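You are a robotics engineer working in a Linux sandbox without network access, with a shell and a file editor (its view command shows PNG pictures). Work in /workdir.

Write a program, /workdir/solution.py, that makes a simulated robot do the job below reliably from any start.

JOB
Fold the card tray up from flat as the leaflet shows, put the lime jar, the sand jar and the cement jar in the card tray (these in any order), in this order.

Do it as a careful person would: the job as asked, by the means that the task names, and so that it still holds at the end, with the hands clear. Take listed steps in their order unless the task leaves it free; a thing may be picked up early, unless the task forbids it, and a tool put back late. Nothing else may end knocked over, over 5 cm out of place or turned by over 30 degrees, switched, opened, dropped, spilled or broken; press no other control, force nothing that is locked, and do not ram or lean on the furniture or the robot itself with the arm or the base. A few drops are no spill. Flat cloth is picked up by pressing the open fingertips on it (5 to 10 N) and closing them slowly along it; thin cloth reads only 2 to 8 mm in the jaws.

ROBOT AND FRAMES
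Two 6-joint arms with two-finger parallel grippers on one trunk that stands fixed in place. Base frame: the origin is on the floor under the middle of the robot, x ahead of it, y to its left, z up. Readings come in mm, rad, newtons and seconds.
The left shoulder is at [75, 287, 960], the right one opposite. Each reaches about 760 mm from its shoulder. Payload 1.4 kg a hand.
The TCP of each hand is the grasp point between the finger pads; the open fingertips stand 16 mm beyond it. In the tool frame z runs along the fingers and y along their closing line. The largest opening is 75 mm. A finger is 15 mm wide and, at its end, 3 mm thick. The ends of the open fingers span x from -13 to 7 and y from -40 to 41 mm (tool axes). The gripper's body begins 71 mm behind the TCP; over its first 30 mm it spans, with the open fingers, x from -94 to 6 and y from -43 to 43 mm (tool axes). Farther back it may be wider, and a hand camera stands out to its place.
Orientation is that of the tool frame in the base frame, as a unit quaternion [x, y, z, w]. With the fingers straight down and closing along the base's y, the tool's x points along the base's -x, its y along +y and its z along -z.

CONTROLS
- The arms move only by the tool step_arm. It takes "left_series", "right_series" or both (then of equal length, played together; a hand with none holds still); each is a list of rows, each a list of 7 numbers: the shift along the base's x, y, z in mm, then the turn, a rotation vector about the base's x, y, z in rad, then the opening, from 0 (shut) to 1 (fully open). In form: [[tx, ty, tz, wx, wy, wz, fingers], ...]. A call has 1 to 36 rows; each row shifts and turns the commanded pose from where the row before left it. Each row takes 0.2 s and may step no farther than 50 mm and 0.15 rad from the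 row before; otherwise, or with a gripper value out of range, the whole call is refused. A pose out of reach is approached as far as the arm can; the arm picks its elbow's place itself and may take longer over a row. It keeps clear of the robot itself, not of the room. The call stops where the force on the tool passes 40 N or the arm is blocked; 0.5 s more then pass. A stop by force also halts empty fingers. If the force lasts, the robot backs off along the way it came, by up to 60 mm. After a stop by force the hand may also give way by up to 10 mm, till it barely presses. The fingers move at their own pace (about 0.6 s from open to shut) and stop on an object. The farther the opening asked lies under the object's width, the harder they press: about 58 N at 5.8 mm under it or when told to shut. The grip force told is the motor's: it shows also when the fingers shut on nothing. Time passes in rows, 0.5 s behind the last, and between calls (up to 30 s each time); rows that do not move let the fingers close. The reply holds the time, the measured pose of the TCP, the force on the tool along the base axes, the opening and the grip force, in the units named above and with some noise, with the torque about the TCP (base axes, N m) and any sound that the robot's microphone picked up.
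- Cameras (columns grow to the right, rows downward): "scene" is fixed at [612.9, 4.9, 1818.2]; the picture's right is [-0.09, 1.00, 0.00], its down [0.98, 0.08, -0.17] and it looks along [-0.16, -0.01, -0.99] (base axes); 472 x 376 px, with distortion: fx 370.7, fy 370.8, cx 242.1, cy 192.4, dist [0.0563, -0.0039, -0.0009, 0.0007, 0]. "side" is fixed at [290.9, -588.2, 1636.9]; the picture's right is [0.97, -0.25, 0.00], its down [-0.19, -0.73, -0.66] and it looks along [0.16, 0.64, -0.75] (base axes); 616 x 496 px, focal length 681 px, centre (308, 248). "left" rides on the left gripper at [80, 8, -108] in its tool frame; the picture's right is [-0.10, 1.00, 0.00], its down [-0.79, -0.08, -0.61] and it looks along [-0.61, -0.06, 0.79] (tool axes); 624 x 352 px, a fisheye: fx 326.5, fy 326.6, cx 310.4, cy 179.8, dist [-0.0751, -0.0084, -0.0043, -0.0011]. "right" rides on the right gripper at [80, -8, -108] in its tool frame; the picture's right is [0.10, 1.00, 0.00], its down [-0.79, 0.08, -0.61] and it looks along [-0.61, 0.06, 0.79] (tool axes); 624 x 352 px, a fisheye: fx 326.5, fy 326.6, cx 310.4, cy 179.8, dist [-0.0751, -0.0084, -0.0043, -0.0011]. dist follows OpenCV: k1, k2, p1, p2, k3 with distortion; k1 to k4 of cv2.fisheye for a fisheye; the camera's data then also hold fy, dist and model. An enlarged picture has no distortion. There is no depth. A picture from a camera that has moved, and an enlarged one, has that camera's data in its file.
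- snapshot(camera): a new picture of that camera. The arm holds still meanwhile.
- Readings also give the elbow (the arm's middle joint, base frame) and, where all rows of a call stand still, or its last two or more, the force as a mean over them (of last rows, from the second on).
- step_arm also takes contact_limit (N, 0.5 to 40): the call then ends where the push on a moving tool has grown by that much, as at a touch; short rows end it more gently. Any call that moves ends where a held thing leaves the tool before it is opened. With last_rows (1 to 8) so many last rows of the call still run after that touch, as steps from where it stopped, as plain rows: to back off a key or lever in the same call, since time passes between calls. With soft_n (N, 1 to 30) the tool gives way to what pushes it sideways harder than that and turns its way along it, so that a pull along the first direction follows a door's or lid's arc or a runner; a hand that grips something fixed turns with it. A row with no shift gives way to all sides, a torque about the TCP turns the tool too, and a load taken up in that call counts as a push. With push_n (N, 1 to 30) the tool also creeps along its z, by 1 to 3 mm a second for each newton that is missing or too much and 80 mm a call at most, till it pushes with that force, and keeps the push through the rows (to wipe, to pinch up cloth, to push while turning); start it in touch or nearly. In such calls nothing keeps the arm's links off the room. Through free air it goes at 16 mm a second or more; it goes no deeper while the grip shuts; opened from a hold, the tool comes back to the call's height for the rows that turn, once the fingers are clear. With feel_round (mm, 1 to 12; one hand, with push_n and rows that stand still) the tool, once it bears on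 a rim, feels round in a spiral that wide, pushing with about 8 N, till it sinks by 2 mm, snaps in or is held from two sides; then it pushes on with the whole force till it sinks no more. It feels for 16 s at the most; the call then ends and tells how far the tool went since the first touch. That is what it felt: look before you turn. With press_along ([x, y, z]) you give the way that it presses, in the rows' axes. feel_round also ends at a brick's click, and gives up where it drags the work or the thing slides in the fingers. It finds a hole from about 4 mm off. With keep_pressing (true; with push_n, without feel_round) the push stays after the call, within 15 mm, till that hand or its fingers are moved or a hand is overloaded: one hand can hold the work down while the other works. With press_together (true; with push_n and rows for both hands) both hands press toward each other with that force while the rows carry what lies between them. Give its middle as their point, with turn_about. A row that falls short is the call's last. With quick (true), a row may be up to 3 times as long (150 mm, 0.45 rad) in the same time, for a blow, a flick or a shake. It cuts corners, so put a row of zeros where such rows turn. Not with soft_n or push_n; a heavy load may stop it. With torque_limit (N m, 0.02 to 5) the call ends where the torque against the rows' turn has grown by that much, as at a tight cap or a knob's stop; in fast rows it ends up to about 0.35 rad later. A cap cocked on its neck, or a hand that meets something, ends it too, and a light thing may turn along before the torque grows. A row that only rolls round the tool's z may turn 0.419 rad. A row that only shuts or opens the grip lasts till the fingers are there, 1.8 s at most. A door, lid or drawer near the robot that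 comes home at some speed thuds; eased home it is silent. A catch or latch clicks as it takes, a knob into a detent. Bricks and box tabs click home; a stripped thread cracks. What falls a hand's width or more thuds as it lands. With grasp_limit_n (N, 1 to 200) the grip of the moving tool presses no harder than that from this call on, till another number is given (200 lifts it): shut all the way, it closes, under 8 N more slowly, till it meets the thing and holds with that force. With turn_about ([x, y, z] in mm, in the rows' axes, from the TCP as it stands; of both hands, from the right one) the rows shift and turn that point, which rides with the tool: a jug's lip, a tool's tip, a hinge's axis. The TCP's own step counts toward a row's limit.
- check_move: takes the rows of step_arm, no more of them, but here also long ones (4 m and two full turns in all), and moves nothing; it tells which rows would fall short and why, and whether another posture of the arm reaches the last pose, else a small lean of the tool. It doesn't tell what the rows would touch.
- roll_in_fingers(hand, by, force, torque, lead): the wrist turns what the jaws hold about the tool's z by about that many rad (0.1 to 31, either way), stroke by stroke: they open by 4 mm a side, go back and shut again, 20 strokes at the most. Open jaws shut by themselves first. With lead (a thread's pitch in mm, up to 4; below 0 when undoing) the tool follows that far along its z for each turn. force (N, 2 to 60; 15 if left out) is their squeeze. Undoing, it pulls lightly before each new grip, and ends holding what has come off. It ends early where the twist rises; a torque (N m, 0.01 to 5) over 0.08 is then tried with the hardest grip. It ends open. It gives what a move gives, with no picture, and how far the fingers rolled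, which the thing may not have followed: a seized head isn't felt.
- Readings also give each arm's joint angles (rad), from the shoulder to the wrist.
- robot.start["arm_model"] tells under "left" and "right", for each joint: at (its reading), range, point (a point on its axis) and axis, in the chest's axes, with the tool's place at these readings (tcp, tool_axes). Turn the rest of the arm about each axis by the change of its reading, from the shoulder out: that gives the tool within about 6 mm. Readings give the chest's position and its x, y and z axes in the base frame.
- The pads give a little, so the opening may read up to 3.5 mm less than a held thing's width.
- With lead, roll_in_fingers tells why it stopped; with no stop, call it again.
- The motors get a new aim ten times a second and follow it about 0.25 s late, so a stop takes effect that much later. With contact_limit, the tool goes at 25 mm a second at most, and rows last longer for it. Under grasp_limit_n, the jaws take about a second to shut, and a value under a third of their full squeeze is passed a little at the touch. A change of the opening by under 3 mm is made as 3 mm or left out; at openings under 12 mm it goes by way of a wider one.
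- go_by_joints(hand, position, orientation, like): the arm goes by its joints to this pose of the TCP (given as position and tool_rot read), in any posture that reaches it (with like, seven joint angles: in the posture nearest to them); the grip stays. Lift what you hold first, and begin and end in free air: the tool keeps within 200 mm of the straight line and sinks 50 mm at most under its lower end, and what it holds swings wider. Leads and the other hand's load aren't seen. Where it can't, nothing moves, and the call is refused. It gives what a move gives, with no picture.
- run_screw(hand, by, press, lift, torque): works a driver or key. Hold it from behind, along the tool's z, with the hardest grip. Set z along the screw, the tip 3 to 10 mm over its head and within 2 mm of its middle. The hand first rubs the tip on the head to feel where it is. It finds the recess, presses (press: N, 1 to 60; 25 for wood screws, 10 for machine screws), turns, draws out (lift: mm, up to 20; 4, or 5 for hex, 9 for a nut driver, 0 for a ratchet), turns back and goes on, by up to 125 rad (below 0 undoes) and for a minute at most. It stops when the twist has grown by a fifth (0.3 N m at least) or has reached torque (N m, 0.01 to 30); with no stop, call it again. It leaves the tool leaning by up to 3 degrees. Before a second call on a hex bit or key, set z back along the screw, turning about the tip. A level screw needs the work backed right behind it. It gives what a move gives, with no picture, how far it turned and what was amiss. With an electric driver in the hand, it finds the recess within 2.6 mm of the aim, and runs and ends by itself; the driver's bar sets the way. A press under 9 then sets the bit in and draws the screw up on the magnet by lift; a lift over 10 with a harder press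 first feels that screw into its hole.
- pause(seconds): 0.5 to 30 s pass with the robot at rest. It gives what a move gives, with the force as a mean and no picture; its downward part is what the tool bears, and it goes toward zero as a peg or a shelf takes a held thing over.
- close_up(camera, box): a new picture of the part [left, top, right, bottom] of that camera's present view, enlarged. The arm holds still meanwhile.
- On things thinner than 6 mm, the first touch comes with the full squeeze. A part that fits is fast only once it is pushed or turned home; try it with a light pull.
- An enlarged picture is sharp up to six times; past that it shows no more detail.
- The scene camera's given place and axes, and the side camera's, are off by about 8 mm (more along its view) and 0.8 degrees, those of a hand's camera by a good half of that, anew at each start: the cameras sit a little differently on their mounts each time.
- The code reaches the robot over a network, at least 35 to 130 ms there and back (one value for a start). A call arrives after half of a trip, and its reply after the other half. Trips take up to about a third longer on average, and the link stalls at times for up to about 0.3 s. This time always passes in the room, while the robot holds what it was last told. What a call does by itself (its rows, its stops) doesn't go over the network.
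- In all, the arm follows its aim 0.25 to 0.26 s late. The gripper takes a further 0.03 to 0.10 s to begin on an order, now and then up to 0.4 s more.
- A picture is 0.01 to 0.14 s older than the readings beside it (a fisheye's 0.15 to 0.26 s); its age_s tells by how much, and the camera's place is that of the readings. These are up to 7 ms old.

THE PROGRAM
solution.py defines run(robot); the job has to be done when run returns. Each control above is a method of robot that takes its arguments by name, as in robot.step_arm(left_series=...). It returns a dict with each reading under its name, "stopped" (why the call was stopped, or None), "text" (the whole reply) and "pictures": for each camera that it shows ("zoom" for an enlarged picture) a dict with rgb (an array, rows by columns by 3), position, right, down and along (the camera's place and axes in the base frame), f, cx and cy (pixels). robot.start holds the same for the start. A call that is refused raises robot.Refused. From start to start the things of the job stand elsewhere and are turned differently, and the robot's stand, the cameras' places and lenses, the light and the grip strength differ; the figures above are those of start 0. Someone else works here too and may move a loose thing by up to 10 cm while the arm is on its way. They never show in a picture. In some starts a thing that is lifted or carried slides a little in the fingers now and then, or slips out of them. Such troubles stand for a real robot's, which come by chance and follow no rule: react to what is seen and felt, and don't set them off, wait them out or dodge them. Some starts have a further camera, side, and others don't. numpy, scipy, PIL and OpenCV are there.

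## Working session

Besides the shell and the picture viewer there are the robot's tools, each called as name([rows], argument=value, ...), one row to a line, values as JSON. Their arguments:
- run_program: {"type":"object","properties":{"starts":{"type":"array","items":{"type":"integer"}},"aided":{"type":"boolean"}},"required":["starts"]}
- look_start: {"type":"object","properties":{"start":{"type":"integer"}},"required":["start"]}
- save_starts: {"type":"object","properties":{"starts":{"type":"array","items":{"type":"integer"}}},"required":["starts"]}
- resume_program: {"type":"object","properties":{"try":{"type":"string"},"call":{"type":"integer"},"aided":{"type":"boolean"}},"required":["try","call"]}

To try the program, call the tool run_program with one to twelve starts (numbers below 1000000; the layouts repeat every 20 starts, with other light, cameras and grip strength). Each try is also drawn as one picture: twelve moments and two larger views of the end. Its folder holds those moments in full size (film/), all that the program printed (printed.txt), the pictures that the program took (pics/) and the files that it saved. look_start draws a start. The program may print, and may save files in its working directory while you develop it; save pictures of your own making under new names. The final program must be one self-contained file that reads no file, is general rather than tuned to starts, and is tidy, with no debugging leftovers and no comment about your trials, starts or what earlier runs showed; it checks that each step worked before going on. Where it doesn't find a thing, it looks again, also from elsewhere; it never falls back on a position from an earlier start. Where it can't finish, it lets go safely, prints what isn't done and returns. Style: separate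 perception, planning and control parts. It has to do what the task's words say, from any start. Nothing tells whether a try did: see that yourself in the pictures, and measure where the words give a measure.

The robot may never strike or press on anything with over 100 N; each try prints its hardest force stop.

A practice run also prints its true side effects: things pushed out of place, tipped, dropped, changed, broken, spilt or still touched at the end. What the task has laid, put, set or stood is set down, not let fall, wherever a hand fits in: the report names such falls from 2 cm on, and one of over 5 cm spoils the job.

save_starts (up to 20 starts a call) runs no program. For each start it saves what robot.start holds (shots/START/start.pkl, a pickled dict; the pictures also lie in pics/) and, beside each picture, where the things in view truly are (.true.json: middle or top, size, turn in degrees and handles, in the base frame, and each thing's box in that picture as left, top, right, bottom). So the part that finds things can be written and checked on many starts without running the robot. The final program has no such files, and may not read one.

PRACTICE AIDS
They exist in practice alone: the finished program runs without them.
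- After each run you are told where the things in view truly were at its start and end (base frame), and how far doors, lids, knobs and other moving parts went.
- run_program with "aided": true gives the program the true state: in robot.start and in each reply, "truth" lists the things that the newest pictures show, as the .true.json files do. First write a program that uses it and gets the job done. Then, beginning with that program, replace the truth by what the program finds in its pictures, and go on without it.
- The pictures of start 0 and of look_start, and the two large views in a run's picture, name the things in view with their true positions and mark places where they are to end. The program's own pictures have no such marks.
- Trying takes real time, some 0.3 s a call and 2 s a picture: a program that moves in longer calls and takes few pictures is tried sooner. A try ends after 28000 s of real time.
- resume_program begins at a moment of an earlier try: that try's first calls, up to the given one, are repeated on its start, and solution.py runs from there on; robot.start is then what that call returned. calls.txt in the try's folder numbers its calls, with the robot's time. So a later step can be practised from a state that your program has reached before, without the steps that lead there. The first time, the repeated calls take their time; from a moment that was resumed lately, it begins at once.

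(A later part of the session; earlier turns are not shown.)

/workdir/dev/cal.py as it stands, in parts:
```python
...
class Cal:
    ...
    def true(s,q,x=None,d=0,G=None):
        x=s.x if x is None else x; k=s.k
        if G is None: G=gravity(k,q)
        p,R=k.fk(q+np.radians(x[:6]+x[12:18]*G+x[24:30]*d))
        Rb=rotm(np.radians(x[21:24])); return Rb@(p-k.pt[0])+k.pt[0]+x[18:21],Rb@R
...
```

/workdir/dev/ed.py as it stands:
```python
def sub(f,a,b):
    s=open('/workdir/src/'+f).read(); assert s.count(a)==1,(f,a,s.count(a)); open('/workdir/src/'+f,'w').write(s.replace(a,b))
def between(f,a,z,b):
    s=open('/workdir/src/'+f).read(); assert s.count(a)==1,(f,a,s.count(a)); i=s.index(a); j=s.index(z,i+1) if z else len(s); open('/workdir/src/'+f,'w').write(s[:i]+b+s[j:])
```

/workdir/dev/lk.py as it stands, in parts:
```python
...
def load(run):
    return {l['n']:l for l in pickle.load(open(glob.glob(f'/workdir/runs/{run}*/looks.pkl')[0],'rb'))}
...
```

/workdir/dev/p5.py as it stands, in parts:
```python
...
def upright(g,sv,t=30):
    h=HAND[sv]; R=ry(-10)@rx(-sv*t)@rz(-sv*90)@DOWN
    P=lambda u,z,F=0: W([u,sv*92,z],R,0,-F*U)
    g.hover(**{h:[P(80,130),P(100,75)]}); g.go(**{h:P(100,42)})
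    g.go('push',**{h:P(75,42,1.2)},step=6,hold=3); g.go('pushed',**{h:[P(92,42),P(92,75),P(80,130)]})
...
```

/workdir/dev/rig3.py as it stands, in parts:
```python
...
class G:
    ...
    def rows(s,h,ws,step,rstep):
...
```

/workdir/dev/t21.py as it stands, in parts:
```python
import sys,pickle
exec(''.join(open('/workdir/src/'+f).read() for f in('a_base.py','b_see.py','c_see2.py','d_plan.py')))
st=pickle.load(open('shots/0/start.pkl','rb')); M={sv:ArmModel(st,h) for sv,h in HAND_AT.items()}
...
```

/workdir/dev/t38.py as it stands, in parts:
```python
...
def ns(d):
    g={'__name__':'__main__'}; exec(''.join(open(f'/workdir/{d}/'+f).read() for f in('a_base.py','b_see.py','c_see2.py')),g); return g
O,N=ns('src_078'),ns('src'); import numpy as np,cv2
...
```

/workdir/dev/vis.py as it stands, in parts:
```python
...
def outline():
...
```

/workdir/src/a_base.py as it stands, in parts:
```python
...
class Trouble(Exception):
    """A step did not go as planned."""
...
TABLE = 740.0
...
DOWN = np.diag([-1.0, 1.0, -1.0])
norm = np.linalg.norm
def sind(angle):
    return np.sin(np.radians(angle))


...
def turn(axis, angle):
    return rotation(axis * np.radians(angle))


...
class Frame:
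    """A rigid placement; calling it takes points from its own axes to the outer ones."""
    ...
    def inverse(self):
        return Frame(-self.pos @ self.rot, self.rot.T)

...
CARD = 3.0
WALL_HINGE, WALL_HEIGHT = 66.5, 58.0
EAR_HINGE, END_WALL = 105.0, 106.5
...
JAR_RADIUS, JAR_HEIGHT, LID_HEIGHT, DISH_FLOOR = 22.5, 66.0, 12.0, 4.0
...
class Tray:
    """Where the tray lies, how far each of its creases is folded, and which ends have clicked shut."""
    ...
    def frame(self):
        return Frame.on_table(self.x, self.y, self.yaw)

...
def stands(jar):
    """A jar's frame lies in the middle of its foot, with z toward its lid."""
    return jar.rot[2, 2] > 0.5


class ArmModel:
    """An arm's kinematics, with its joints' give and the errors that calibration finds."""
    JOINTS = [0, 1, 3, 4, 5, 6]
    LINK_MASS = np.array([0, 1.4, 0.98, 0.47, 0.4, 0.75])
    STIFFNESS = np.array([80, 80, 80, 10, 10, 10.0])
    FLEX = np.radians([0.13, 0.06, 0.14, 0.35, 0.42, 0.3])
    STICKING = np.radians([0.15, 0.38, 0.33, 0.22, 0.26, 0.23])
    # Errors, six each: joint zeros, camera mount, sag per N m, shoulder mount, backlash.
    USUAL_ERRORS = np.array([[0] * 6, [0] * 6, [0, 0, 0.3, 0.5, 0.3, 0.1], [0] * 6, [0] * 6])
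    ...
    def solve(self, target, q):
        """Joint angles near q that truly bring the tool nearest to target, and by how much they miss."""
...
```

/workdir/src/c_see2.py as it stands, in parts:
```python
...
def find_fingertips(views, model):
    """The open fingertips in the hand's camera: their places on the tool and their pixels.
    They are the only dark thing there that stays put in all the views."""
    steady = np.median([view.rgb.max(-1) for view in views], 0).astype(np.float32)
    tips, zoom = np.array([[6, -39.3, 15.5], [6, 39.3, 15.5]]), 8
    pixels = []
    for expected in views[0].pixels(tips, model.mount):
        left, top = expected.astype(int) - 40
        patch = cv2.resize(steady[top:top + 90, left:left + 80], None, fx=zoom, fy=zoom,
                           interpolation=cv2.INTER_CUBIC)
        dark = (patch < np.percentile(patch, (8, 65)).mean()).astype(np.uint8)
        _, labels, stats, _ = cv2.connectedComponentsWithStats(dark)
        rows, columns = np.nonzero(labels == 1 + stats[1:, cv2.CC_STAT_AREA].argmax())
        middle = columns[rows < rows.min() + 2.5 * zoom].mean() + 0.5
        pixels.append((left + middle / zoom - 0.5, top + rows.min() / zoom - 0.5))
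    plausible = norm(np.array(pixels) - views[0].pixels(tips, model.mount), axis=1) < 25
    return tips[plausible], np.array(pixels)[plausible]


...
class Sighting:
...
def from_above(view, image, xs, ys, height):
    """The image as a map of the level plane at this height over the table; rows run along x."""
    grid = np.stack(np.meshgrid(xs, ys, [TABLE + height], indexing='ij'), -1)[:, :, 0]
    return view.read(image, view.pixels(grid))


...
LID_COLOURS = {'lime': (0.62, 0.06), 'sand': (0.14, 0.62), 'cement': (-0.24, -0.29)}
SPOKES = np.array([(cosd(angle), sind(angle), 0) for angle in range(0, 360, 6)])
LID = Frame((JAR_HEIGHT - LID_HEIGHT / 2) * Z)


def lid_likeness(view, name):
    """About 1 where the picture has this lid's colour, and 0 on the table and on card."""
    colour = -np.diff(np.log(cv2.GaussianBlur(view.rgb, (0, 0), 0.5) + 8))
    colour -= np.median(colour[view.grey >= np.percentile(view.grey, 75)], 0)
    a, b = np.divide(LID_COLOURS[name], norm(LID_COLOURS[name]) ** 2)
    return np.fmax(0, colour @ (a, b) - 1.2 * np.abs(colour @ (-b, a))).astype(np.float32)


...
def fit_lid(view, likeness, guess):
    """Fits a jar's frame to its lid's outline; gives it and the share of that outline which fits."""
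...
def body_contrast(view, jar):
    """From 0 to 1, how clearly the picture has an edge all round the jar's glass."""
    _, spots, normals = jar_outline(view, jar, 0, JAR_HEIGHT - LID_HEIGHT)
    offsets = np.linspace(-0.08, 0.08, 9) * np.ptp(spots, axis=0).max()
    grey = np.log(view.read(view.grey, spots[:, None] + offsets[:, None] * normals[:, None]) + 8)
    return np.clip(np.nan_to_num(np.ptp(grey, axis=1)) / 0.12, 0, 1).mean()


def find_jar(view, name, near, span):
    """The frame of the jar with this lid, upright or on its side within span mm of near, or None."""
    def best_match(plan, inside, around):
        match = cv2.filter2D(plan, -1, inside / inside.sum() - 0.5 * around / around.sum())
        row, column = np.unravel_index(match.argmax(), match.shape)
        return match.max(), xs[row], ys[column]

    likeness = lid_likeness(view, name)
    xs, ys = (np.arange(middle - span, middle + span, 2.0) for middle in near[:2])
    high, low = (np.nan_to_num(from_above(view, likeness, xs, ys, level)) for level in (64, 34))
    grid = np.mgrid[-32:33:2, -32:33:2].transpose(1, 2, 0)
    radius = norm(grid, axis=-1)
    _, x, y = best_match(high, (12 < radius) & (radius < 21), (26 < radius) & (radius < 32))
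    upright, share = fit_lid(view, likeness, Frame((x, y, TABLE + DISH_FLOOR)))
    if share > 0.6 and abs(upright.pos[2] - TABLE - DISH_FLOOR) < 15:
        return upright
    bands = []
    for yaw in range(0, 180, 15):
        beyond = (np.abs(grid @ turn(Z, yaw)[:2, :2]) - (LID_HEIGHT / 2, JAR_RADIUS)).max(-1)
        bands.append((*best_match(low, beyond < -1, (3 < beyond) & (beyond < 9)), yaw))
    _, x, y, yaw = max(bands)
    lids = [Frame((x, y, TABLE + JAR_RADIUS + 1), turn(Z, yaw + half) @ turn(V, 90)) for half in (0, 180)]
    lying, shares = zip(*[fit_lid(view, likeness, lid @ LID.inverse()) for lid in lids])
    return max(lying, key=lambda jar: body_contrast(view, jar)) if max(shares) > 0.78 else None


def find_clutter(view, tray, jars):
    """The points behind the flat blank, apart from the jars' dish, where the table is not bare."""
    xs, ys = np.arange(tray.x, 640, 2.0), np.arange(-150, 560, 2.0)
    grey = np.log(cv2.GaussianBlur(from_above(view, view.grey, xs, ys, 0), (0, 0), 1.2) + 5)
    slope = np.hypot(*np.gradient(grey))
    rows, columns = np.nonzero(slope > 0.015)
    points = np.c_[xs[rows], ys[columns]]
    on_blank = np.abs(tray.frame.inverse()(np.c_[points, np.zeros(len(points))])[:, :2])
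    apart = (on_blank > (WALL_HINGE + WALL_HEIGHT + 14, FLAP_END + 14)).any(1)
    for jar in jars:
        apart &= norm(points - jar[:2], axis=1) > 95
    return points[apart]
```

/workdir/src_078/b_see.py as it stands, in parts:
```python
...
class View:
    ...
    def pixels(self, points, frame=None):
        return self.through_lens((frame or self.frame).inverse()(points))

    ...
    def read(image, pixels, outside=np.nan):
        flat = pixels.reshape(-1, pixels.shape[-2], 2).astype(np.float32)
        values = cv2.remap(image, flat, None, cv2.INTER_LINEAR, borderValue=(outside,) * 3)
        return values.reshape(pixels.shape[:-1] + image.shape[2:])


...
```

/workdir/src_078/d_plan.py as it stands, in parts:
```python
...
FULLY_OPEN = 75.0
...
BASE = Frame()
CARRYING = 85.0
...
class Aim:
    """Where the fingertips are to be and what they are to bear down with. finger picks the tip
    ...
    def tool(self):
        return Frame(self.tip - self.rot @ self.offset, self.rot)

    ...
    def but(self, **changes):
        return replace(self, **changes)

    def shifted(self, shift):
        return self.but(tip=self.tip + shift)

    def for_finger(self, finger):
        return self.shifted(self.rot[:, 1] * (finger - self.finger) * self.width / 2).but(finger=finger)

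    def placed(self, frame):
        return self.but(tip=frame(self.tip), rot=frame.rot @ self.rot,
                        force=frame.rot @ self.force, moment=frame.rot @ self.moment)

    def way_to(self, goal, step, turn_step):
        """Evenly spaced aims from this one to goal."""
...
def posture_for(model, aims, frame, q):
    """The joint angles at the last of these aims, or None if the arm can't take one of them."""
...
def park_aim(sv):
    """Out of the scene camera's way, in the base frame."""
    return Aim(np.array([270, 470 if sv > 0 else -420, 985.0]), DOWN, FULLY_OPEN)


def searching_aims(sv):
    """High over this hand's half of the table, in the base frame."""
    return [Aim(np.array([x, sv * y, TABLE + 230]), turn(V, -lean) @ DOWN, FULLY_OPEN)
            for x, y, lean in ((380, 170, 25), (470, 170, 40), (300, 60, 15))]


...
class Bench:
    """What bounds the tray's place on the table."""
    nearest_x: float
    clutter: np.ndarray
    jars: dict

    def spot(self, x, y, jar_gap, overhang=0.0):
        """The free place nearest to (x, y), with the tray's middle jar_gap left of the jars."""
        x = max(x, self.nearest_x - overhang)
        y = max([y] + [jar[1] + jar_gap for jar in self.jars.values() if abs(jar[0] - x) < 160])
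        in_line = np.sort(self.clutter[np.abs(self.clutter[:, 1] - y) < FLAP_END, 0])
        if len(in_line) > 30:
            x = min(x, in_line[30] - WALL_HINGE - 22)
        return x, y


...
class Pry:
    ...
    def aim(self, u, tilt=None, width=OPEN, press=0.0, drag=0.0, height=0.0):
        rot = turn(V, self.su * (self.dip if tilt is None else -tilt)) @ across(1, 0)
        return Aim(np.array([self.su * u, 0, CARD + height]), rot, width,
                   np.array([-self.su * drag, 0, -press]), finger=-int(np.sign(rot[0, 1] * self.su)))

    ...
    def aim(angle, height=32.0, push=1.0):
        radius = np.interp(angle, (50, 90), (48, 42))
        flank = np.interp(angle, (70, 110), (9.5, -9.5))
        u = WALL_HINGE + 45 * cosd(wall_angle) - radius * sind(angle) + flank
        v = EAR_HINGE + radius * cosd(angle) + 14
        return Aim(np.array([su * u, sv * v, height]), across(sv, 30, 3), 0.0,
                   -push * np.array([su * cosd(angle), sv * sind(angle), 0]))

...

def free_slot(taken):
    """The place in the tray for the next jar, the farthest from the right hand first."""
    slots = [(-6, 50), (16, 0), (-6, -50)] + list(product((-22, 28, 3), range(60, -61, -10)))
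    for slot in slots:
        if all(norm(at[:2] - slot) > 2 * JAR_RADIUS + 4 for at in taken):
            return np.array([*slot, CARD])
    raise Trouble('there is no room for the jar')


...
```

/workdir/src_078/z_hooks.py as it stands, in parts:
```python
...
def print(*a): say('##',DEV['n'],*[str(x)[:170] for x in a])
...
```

View /workdir/pics/m.png

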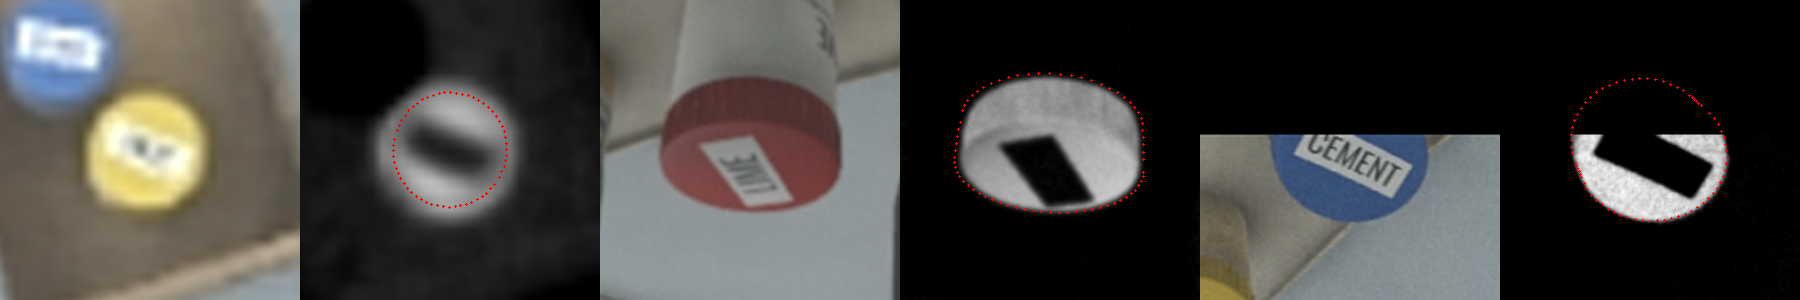

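```bash
cd /workdir && python3 - <<'E'
exec(open('dev/ed.py').read())
between('c_see2.py',"def find_jar(","def find_clutter",'''def best_match(view, likeness, near, span, level, shapes):
    """Of these shapes, given by how far each point of LID_GRID lies outside them, the one that the
    picture shows best at this level: its number and its place."""
    xs, ys = (np.arange(middle - span, middle + span, 2.0) for middle in near[:2])
    plan, matches = np.nan_to_num(from_above(view, likeness, xs, ys, level)), []
    for beyond in shapes:
        inside, around = beyond < -1, (3 < beyond) & (beyond < 9)
        matches.append(cv2.filter2D(plan, -1, inside / inside.sum() - 0.5 * around / around.sum()))
    number, row, column = np.unravel_index(np.argmax(matches), np.shape(matches))
    return number, xs[row], ys[column]


def find_standing_jar(view, name, near, span):
    likeness = lid_likeness(view, name)
    _, x, y = best_match(view, likeness, near, span, 64, [norm(LID_GRID, axis=-1) - JAR_RADIUS])
    jar, share = fit_lid(view, likeness, Frame((x, y, TABLE + DISH_FLOOR)))
    return jar if share > 0.6 and abs(jar.pos[2] - TABLE - DISH_FLOOR) < 15 else None


def find_lying_jar(view, name, near, span):
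    """From above its lid is a bar; the glass lies on whichever side of that has the clearer outline."""
    likeness, turns = lid_likeness(view, name), [turn(Z, yaw) for yaw in range(0, 180, 15)]
    bars = [(np.abs(LID_GRID @ rot[:2, :2]) - (LID_HEIGHT / 2, JAR_RADIUS)).max(-1) for rot in turns]
    number, x, y = best_match(view, likeness, near, span, 34, bars)
    lids = [Frame((x, y, TABLE + JAR_RADIUS + 1), turn(Z, half) @ turns[number] @ turn(V, 90))
            for half in (0, 180)]
    jars, shares = zip(*[fit_lid(view, likeness, lid @ LID.inverse()) for lid in lids])
    return max(jars, key=lambda jar: body_contrast(view, jar)) if max(shares) > 0.78 else None


def find_jar(view, name, near, span):
    """The frame of the jar with this lid, within span mm of near, or None."""
    return find_standing_jar(view, name, near, span) or find_lying_jar(view, name, near, span)


def find_jar_again(view, name, jar):
    """Seen at a slant, standing and lying lids look alike, so the jar is taken to be as it was."""
    if stands(jar):
        return find_standing_jar(view, name, jar.pos, 140)
    jar, share = fit_lid(view, lid_likeness(view, name), jar)
    return jar if share > 0.45 else None


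''')
sub('c_see2.py','''LID = Frame((JAR_HEIGHT - LID_HEIGHT / 2) * Z)
''','''LID = Frame((JAR_HEIGHT - LID_HEIGHT / 2) * Z)
LID_GRID = np.mgrid[-32:33:2, -32:33:2].transpose(1, 2, 0)
''')
sub('c_see2.py','points - jar[:2]','points - jar.pos[:2]')
sub('d_plan.py','[jar[1] + jar_gap for jar in self.jars.values() if abs(jar[0] - x) < 160]','[foot[1] + jar_gap for foot in self.jar_places if abs(foot[0] - x) < 160]')
sub('d_plan.py','''    jars: dict
''','''    jar_places: list
''')
sub('d_plan.py','''    def for_finger(self''','''    def backed(self, distance):
        return self.shifted(-distance * self.rot[:, 2])

    def for_finger(self''')
sub('d_plan.py','''    return [Aim(np.array([x, sv * y, TABLE + 230]), turn(V, -lean) @ DOWN, FULLY_OPEN)
            for x, y, lean in ((380, 170, 25), (470, 170, 40), (300, 60, 15))]''','''    return [Aim(np.array([x, sv * y, TABLE + 210]), turn(V, 10) @ DOWN, FULLY_OPEN)
            for x, y in ((310, 20), (300, 170), (420, 170))]''')
between('d_plan.py','def free_slot',None,'''SLOTS = [(-6, 50), (16, 0), (-6, -50), *product((-22, 26, 2), range(70, -71, -10))]
FINGER = np.array([(x, 0, z) for z in range(16, -72, -4) for x in np.arange(7, z * 0.93 - 29, -4)])
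HAND_BODY = np.array([*product(range(-94, 7, 10), range(-45, 46, 10), (-71, -86, -101)),
                      *product(range(22, 103, 10), range(-30, 31, 10), (-90, -108, -126))])


def clearance(aim, tray, jars):
    """How far the hand, at this aim in the base frame, keeps from the tray's walls and the jars,
    and its body from the table."""
    fingers = [FINGER + side * (aim.width / 2 + 1.5) * V for side in (1, -1)]
    points = aim.tool(np.concatenate([HAND_BODY, *fingers]))
    u, v, z = tray.frame.inverse()(points).T
    off_wall = np.abs(np.maximum(np.abs(u) - WALL_HINGE, np.abs(v) - END_WALL)) - 4
    gaps = [z[:len(HAND_BODY)].min() - 14, np.maximum(off_wall, z - WALL_HEIGHT - 4).min()]
    for jar in jars:
        x, y, z = jar.inverse()(points).T
        gaps.append(np.maximum(np.hypot(x, y) - JAR_RADIUS, np.maximum(z - JAR_HEIGHT, -z)).min() - 2)
    return min(gaps)


def in_tray(jar, tray):
    return (np.abs(tray.frame.inverse()(jar(JAR_HEIGHT / 2 * Z))[:2]) < (WALL_HINGE, END_WALL)).all()


def next_jar(jars, tray, set_down):
    """The name of the jar to take next, or None. A jar that lies in the tray has to make room, and
    one that came to stand there without being set down is set down afresh."""
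    def urgency(name):
        inside = in_tray(jars[name], tray)
        return not inside, not stands(jars[name]), norm(jars[name].pos - tray.frame.pos)

    return min([name for name, jar in jars.items()
                if not (name in set_down and stands(jar) and in_tray(jar, tray))], key=urgency, default=None)


@dataclass
class Transfer:
    """How a jar is moved. The fingers come down at entry and shut at grasp, both in the jar's
    frame; the jar is carried lift mm high, and its frame ends at target."""
    entry: Aim
    grasp: Aim
    lift: float
    target: Frame


def jar_grasps(jar):
    """(roll, aim) in the jar's frame, the handiest first. A lying jar is taken from over its lid,
    so that the hand can turn it upright."""
    if stands(jar):
        height = JAR_HEIGHT - LID_HEIGHT
        ways = list(product((15, 0, 28, 38), (45, 90, 0, 68, 22, -25, -50, -80)))
    else:
        height = 40
        ways = [way for tilt in range(50, 80, 7) for way in ((-tilt, 180), (tilt, 0))]
    for tilt, roll in ways:
        rot = turn(Z, roll) @ turn(V, -tilt) @ DOWN
        yield roll, Aim(height * Z + 12 * rot[:, 2], rot, 68.0)


def jar_targets(jar, roll, tray, places):
    """A standing jar goes to a slot of the tray, the farthest from the right hand first. A lying
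    one is stood up at one of the places, near enough to upright that it rights itself."""
    if stands(jar):
        return [tray.frame @ Frame((*slot, CARD), turn(Z, 90 - roll)) for slot in SLOTS]
    return [Frame(place + JAR_RADIUS * sind(lean) * Z, turn(Z, yaw) @ turn(V, lean))
            for lean, place, yaw in product((8, 18), places, range(0, 360, 30))]


def plan_transfer(model, q, jar, others, tray, places):
    """The transfer with the most room for the fingers that the arm can make."""
    def roomiest_entry(grasp):
        entries = [grasp.shifted(aside * grasp.rot[:, 1]) for aside in (0, 6, -6, 12, -12, 17, -17)]
        rooms = [min(3, clearance(entry.placed(jar), tray, others)) - 0.1 * number
                 for number, entry in enumerate(entries)]
        return max(rooms), entries[np.argmax(rooms)]

    lift = CARRYING if stands(jar) else CARRYING + 20
    outward = (jar.pos - model.points[0]) * (1, 1, 0)
    taken = [other(JAR_HEIGHT / 2 * Z) for other in others + [jar] * int(stands(jar))]
    ways = [(*roomiest_entry(grasp), grasp, roll) for roll, grasp in jar_grasps(jar)]
    for spare, (room, entry, grasp, roll) in sorted(product((20, 0), ways), key=lambda way: -way[1][0]):
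        beyond = Frame(spare * outward / norm(outward)) @ jar
        lifted = grasp.placed(beyond).shifted(lift * Z)
        take = [entry.backed(75).placed(beyond), entry.placed(beyond), lifted]
        holding = posture_for(model, take, BASE, q) if room > -3 else None
        for target in jar_targets(jar, roll, tray, places) if holding is not None else []:
            put = grasp.but(width=64.0).placed(target)
            if (all(norm((target.pos - middle)[:2]) > 2 * JAR_RADIUS + 4 for middle in taken)
                    and clearance(put, tray, others) > 1 and posture_for(
                        model, [*lifted.way_to(put.shifted(lift * Z), 100, 0.5), put], BASE, holding) is not None):
                return Transfer(entry, grasp, lift, target)
    raise Trouble('no grasp reaches this jar')


''')
E
cat > dev/t40.py <<'E'
import pickle,json,time,sys
exec(''.join(open('/workdir/src/'+f).read() for f in('a_base.py','b_see.py','c_see2.py','d_plan.py')))
O={'__name__':'__main__'}; exec(''.join(open('/workdir/src_078/'+f).read() for f in('a_base.py','b_see.py','c_see2.py','d_plan.py')),O)
def setup(s):
    st=pickle.load(open(f'shots/{s}/start.pkl','rb')); T={t['name']:t for t in json.load(open(f'shots/{s}/pics/000_scene.true.json'))['things']}
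    for c in('right','left','side'):
        try: T={**{t['name']:t for t in json.load(open(f'shots/{s}/pics/000_{c}.true.json'))['things']},**T}
        except Exception: pass
    m=ArmModel(st,'right'); q=m.solve(park_aim(-1).tool,np.array(st['right_joint angles'])[m.JOINTS])[0]
    jars={n:Frame(np.array(T[n+' jar']['centre'])-33*Z) for n in LID_COLOURS if n+' jar' in T}
    b=Bench(T['card tray']['centre'][0]-58,np.zeros((0,2)),[j.pos for j in jars.values()])
    return m,q,jars,Tray(*b.spot(390,60,200)),b
def rt(t):
    r=t.grasp.rot; roll=np.degrees(np.arctan2(-r[0,1],r[1,1])); z=turn(Z,-roll)@r[:,2]
    return round(roll),round(np.degrees(np.arctan2(z[0],-z[2]))),round((t.entry.tip-t.grasp.tip)@r[:,1])
if __name__=='__main__':
  for s in range(20):
    m,q,jars,tray,b=setup(s); done=set(); o=[]
    while (n:=next_jar(jars,tray,done)):
        others=[j for k,j in jars.items() if k!=n]; t0=time.time(); t=plan_transfer(m,q,jars[n],others,tray,b.jar_places); dt=time.time()-t0
        slot=tray.frame.inverse()(t.target.pos); old=O['jar_grasp'](m,q,jars[n].pos,[j.pos for j in others],tray,slot)
        o.append(f"{np.round(jars[n].pos[:2]).astype(int)} {rt(t)} {'' if old==rt(t)[:2] else old} {np.round(slot[:2]).astype(int)} {dt:.1f}s"); jars[n]=Frame(t.target.pos); done.add(n)
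    print(s,' | '.join(o))
  print(np.degrees([m.low,m.high]).round())
E
python3 dev/t40.py
```

```text
0 [ 477 -167] (45, 15, 0) (90, 15) [16  0] 0.0s | [ 557 -183] (45, 28, 0) (0, 28) [-6 50] 0.3s | [ 637 -199] (45, 38, 0)  [ -6 -50] 0.4s
1 [ 504 -174] (45, 15, 0)  [16  0] 0.1s | [ 428 -204] (45, 15, 0)  [ -6 -50] 0.1s | [ 580 -144] (45, 28, 0)  [-6 50] 0.3s
2 [ 406 -189] (45, 15, 0)  [16  0] 0.0s | [ 324 -193] (45, 15, 0)  [ -6 -50] 0.0s | [ 488 -186] (45, 15, 0)  [-22  60] 0.1s
3 [433 -84] (45, 15, 0)  [ -6 -50] 0.1s | [351 -85] (45, 15, 0)  [-22   0] 0.2s | [515 -83] (45, 28, 0)  [-6 50] 0.9s
4 [ 302 -219] (45, 15, 0) (90, 15) [16  0] 0.0s | [ 383 -234] (45, 15, 0) (90, 15) [ -6 -50] 0.0s | [ 463 -250] (45, 15, 0)  [-22  60] 0.1s
5 [375 -74] (45, 15, 0) (90, 15) [ -6 -50] 0.1s | [456 -86] (45, 28, 0) (90, 28) [16  0] 6.2s | [537 -98] (45, 28, 0)  [-22  50] 0.4s
6 [ 486 -180] (45, 15, 0)  [16  0] 0.0s | [ 568 -183] (45, 28, 0)  [-6 50] 0.3s | [ 650 -186] (0, 38, 0)  [ -6 -50] 0.5s
7 [ 412 -196] (45, 15, 0)  [16  0] 0.0s | [ 330 -194] (45, 15, 0)  [ -6 -50] 0.0s | [ 248 -192] (90, 15, 0)  [-22  60] 0.1s
8 [ 405 -140] (45, 15, 0)  [16  0] 0.1s | [ 323 -140] (45, 15, 0)  [ -6 -50] 0.1s | [ 487 -140] (45, 15, 0)  [-22  60] 0.1s
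9 [ 360 -103] (45, 15, 0)  [ -6 -50] 0.1s | [ 442 -101] (45, 15, 0)  [-22  20] 0.2s | [ 278 -105] (45, 28, 0)  [-22  70] 1.3s
10 [ 517 -206] (45, 15, 0)  [16  0] 0.1s | [ 439 -232] (45, 15, 0)  [ -6 -50] 0.1s | [ 362 -258] (45, 15, 0)  [-22  60] 0.1s
11 [ 606 -122] (45, 38, 0)  [-6 50] 0.5s | [ 626 -201] (45, 38, 0)  [16  0] 0.5s | [ 646 -280] (0, 38, 0)  [ -6 -50] 0.5s
12 [ 421 -168] (45, 15, 0)  [16  0] 0.0s | [ 500 -146] (45, 15, 0)  [ -6 -50] 0.0s | [ 579 -124] (45, 28, 0)  [-6 50] 0.3s
13 [ 426 -168] (45, 15, 0)  [16  0] 0.1s | [ 504 -142] (45, 15, 0)  [ -6 -50] 0.1s | [ 582 -116] (45, 28, 0)  [-6 50] 0.3s
14 [ 338 -217] (45, 15, 0) (90, 15) [16  0] 0.0s | [ 419 -233] (45, 15, 0) (90, 15) [ -6 -50] 0.0s | [ 500 -249] (45, 15, 0)  [-22  60] 0.1s
15 [ 538 -212] (45, 15, 0)  [16  0] 0.0s | [ 461 -242] (45, 15, 0)  [ -6 -50] 0.0s | [ 385 -271] (45, 15, 0)  [-22  60] 0.1s
16 [ 417 -229] (45, 15, 0)  [16  0] 0.0s | [ 498 -213] (45, 15, 0)  [ -6 -50] 0.0s | [ 579 -198] (45, 28, 0)  [-6 50] 0.3s
17 [ 493 -165] (45, 15, 0)  [16  0] 0.1s | [ 413 -186] (45, 15, 0)  [ -6 -50] 0.1s | [ 572 -145] (45, 28, 0)  [-6 50] 0.3s
18 [ 413 -200] (45, 15, 0)  [16  0] 0.1s | [ 331 -201] (45, 15, 0)  [ -6 -50] 0.1s | [ 495 -199] (45, 15, 0)  [-22  60] 0.1s
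19 [ 394 -197] (45, 15, 0)  [16  0] 0.0s | [ 475 -184] (45, 15, 0)  [ -6 -50] 0.0s | [ 556 -170] (45, 28, 0)  [-6 50] 0.3s
[[-148.  -88.   22.  -88.    2. -118.]
 [ 173.  118.  175.   88.  178.  118.]]
```

```bash
cd /workdir && python3 - <<'E'
exec(open('dev/ed.py').read())
sub('d_plan.py','''FINGER = np.array([(x, 0, z) for z in range(16, -72, -4) for x in np.arange(7, z * 0.93 - 29, -4)])''',
'''FINGER = np.array([(x, 2.3 - z / 20, z) for z in range(16, -72, -4) for x in np.arange(7, z * 0.93 - 29, -4)])''')
sub('d_plan.py','''[FINGER + side * (aim.width / 2 + 1.5) * V for side in (1, -1)]''','''[(FINGER + aim.width / 2 * V) * (1, side, 1) for side in (1, -1)]''')
between('d_plan.py','def jar_targets',None,'''def jar_targets(jar, others, tray, places):
    """Free places for the jar's frame, the best first. A standing jar goes to a slot of the tray. A
    lying one is stood up at one of these places, near enough to upright that it rights itself."""
    if stands(jar):
        targets, others = [tray.frame @ Frame((*slot, CARD)) for slot in SLOTS], [jar, *others]
    else:
        targets = [Frame(place + JAR_RADIUS * sind(lean) * Z, turn(Z, yaw) @ turn(V, lean))
                   for lean, place, yaw in product((8, 18), places, range(0, 360, 30))]
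    return [target for target in targets
            if all(norm((target.pos - middle(other))[:2]) > 2 * JAR_RADIUS + 4 for other in others)]


def roomiest_entry(grasp, jar, others, tray):
    """The grasp, shifted as little as will do to one side, and the room that the hand has there."""
    entries = [grasp.shifted(aside * grasp.rot[:, 1]) for aside in (0, 6, -6, 12, -12, 17, -17)]
    rooms = [min(6, clearance(entry.placed(jar), tray, others)) - number / 2
             for number, entry in enumerate(entries)]
    return entries[np.argmax(rooms)], max(rooms)


def plan_transfer(model, q, jar, others, tray, places):
    """Of the transfers that the arm can make, the one with the most room, then the best target."""
    lift = CARRYING if stands(jar) else CARRYING + 20
    outward, takes = (jar.pos - model.points[0]) * (1, 1, 0), []
    for spare, (roll, grasp) in product((20, 0), jar_grasps(jar)):
        entry, room = roomiest_entry(grasp, jar, others, tray)
        beyond = Frame(spare * outward / norm(outward)) @ jar
        way = [entry.backed(75).placed(beyond), entry.placed(beyond), grasp.placed(beyond).shifted(lift * Z)]
        holding = posture_for(model, way, BASE, q) if room > -5 else None
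        if holding is not None:
            takes.append((room, entry, grasp, roll, way[-1], holding))
    choices = sorted(product(jar_targets(jar, others, tray, places), takes), key=lambda pair: -pair[1][0])
    for target, (_, entry, grasp, roll, lifted, holding) in choices:
        target = target @ Frame(rot=turn(Z, (90 - roll) * stands(jar)))
        put = grasp.but(width=64.0).placed(target)
        way = [*lifted.way_to(put.shifted(lift * Z), 100, 0.5), put]
        if clearance(put, tray, others) > 1 and posture_for(model, way, BASE, holding) is not None:
            return Transfer(entry, grasp, lift, target)
    raise Trouble('no grasp reaches this jar')


''')
sub('d_plan.py','(jar(JAR_HEIGHT / 2 * Z))[:2])','(middle(jar))[:2])')
sub('a_base.py','''class ArmModel:''','''def middle(jar):
    return jar(JAR_HEIGHT / 2 * Z)


class ArmModel:''')
sub('c_see2.py','''        middle = columns[rows < rows.min() + 2.5 * zoom].mean() + 0.5
        pixels.append((left + middle / zoom''','''        column = columns[rows < rows.min() + 2.5 * zoom].mean() + 0.5
        pixels.append((left + column / zoom''')
sub('c_see2.py','(np.arange(middle - span, middle + span, 2.0) for middle in near[:2])','(np.arange(at - span, at + span, 2.0) for at in near[:2])')
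E
python3 dev/t40.py
cat > dev/t41.py <<'E'
exec(open('/workdir/dev/t40.py').read().split("if __name__")[0])
from multiprocessing import Pool
def one(a):
    s,where,yaw=a
    m,q,jars,tray,b=setup(s); n=next_jar(jars,tray,set()); others=[j for k,j in jars.items() if k!=n]
    c={'tray':tray.frame((0,0,CARD+22.5)),'wall':tray.frame((20,-40,CARD+22.5)),'gap':tray.frame((0,-150,22.5)),'dish':jars[n].pos+22.5*Z}[where]
    if where in('gap','dish'): others=[tray.frame@Frame((-6,50,3)),tray.frame@Frame((16,0,3))]
    jar=Frame(c,turn(Z,yaw)@turn(V,90))@Frame((0,0,-33)); t0=time.time()
    try: t=plan_transfer(m,q,jar,others,tray,b.jar_places)
    except Trouble: return f'X{time.time()-t0:.0f}'.ljust(7)
    r=rt(t); return f"{r[1]}{'L' if t.target.rot[2,2]<.97 else ''}{'*' if r[2] else ''}{'' if time.time()-t0<3 else '%.0fs'%(time.time()-t0)}".ljust(7)
with Pool() as p:
  for s in(0,3,8,11):
    for w in('tray','wall','gap','dish'): print(s,w.ljust(5),*p.map(one,[(s,w,y) for y in range(0,360,30)]))
E
nproc; OMP_NUM_THREADS=1 python3 dev/t41.py
```

```text
0 [ 477 -167] (45, 28, 0) (90, 28) [-6 50] 0.7s | [ 557 -183] (45, 28, 0) (0, 28) [16  0] 0.8s | [ 637 -199] (45, 38, 0)  [ -6 -50] 1.2s
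1 [ 504 -174] (45, 28, 0)  [-6 50] 0.8s | [ 428 -204] (45, 15, 0)  [16  0] 0.4s | [ 580 -144] (45, 28, 0)  [ -6 -50] 0.9s
2 [ 406 -189] (45, 28, 0)  [-6 50] 0.7s | [ 324 -193] (45, 15, 0)  [16  0] 0.5s | [ 488 -186] (45, 15, 0)  [ -6 -50] 0.5s
3 [433 -84] (45, 28, 0)  [-6 50] 0.9s | [351 -85] (45, 28, 0)  [16  0] 0.7s | [515 -83] (45, 15, 0)  [ -6 -50] 0.8s
4 [ 302 -219] (45, 28, 0) (90, 28) [-6 50] 0.7s | [ 383 -234] (45, 15, 0) (90, 15) [16  0] 0.5s | [ 463 -250] (45, 15, 0)  [ -6 -50] 0.5s
5 [375 -74] (45, 38, 0) (90, 38) [-6 50] 1.0s | [456 -86] (45, 28, 0) (90, 28) [16  0] 0.8s | [537 -98] (45, 28, 0)  [ -6 -50] 0.9s
6 [ 486 -180] (45, 28, 0)  [-6 50] 0.7s | [ 568 -183] (45, 28, 0)  [16  0] 0.9s | [ 650 -186] (0, 38, 0)  [ -6 -50] 1.1s
7 [ 412 -196] (45, 28, 0)  [-6 50] 0.7s | [ 330 -194] (45, 15, 0)  [16  0] 0.4s | [ 248 -192] (90, 15, 0)  [ -6 -50] 0.4s
8 [ 405 -140] (45, 28, 0)  [-6 50] 0.8s | [ 323 -140] (45, 15, 0)  [16  0] 0.5s | [ 487 -140] (45, 15, 0)  [ -6 -50] 0.5s
9 [ 360 -103] (45, 28, 0)  [-6 50] 0.8s | [ 442 -101] (45, 28, 0)  [16  0] 0.7s | [ 278 -105] (45, 15, 0)  [ -6 -50] 0.5s
10 [ 517 -206] (45, 28, 0)  [-6 50] 0.7s | [ 439 -232] (45, 15, 0)  [16  0] 0.4s | [ 362 -258] (45, 15, 0)  [ -6 -50] 0.4s
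11 [ 606 -122] (45, 38, 0)  [-6 50] 1.0s | [ 626 -201] (45, 38, 0)  [16  0] 1.1s | [ 646 -280] (0, 38, 0)  [ -6 -50] 1.1s
12 [ 421 -168] (45, 28, 0)  [-6 50] 0.7s | [ 500 -146] (45, 15, 0)  [16  0] 0.6s | [ 579 -124] (45, 28, 0)  [ -6 -50] 1.0s
13 [ 426 -168] (45, 28, 0)  [-6 50] 0.8s | [ 504 -142] (45, 15, 0)  [16  0] 0.6s | [ 582 -116] (45, 28, 0)  [ -6 -50] 1.0s
14 [ 338 -217] (45, 28, 0) (90, 28) [-6 50] 0.7s | [ 419 -233] (45, 15, 0) (90, 15) [16  0] 0.5s | [ 500 -249] (45, 15, 0)  [ -6 -50] 0.5s
15 [ 538 -212] (45, 28, 0)  [-6 50] 0.7s | [ 461 -242] (45, 15, 0)  [16  0] 0.4s | [ 385 -271] (45, 15, 0)  [ -6 -50] 0.4s
16 [ 417 -229] (45, 28, 0)  [-6 50] 0.7s | [ 498 -213] (45, 15, 0)  [16  0] 0.4s | [ 579 -198] (45, 28, 0)  [ -6 -50] 0.9s
17 [ 493 -165] (45, 28, 0)  [-6 50] 0.8s | [ 413 -186] (45, 15, 0)  [16  0] 0.5s | [ 572 -145] (45, 28, 0)  [ -6 -50] 0.9s
18 [ 413 -200] (45, 28, 0)  [-6 50] 0.8s | [ 331 -201] (45, 15, 0)  [16  0] 0.4s | [ 495 -199] (45, 15, 0)  [ -6 -50] 0.4s
19 [ 394 -197] (45, 28, 0)  [-6 50] 0.7s | [ 475 -184] (45, 15, 0)  [16  0] 0.5s | [ 556 -170] (45, 28, 0)  [ -6 -50] 0.8s
[[-148.  -88.   22.  -88.    2. -118.]
 [ 173.  118.  175.   88.  178.  118.]]
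2
0 tray  X0      X0      X0      X0      X0      -57     -50     -57     -64L    -57     -50L*   X0     
0 wall  X0      X0      X0      X0      -71L*   -64L*   -50     -57     -57*    -50*    -50L*   X0     
0 gap   X0      X0      X0      71L     -71L*   -71L*   -50*    -50*    -50     50      50      71L    
0 dish  X0      X0      X0      -71L    -71L    -57     -50     -50     -50     50      71L     X0     
3 tray  X0      X0      X0      X0      X0      X0      -50     -57     -64L    -57     57      X0     
3 wall  X0      X0      X0      X0      X0      -64L*   -50     -57     -64L*   -64L*   71L     X0     
3 gap   X0      X0      X0      X0      -71L*   -71L*   -50*    -50*    -50     50      50      71L    
3 dish  X0      X0      X0      X0      -64L    -71L    -50     -50     -50     50      50      X0     
8 tray  X0      X0      X0      X0      X0      -57     -50     -57     -64L    -57     57      X0     
8 wall  X0      X0      X0      X0      -71L*   -64L*   -50     -57     -64L*   -50*    71L     X0     
8 gap   X0      X0      X0      71L     -71L*   -71L*   -50*    -50*    -50     50      50      71L    
8 dish  X0      X0      X0      64L     -71L    -64L    -50     -50     -50     50      50      71L    
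11 tray  X0      X0      X0      X0      X0      71L     X2      X2      X2      X2      57      X0     
11 wall  X0      X0      X0      X0      X0      71L     X2      X2      X2      X2      71L     X0     
11 gap   X0      X0      X0      71L     -64L*   -64L*   -50*    -50*    -50     50      50      71L    
11 dish  X0      X0      X0      X0      X0      -50     -50     -50     X4      X0      X0      X0     
```

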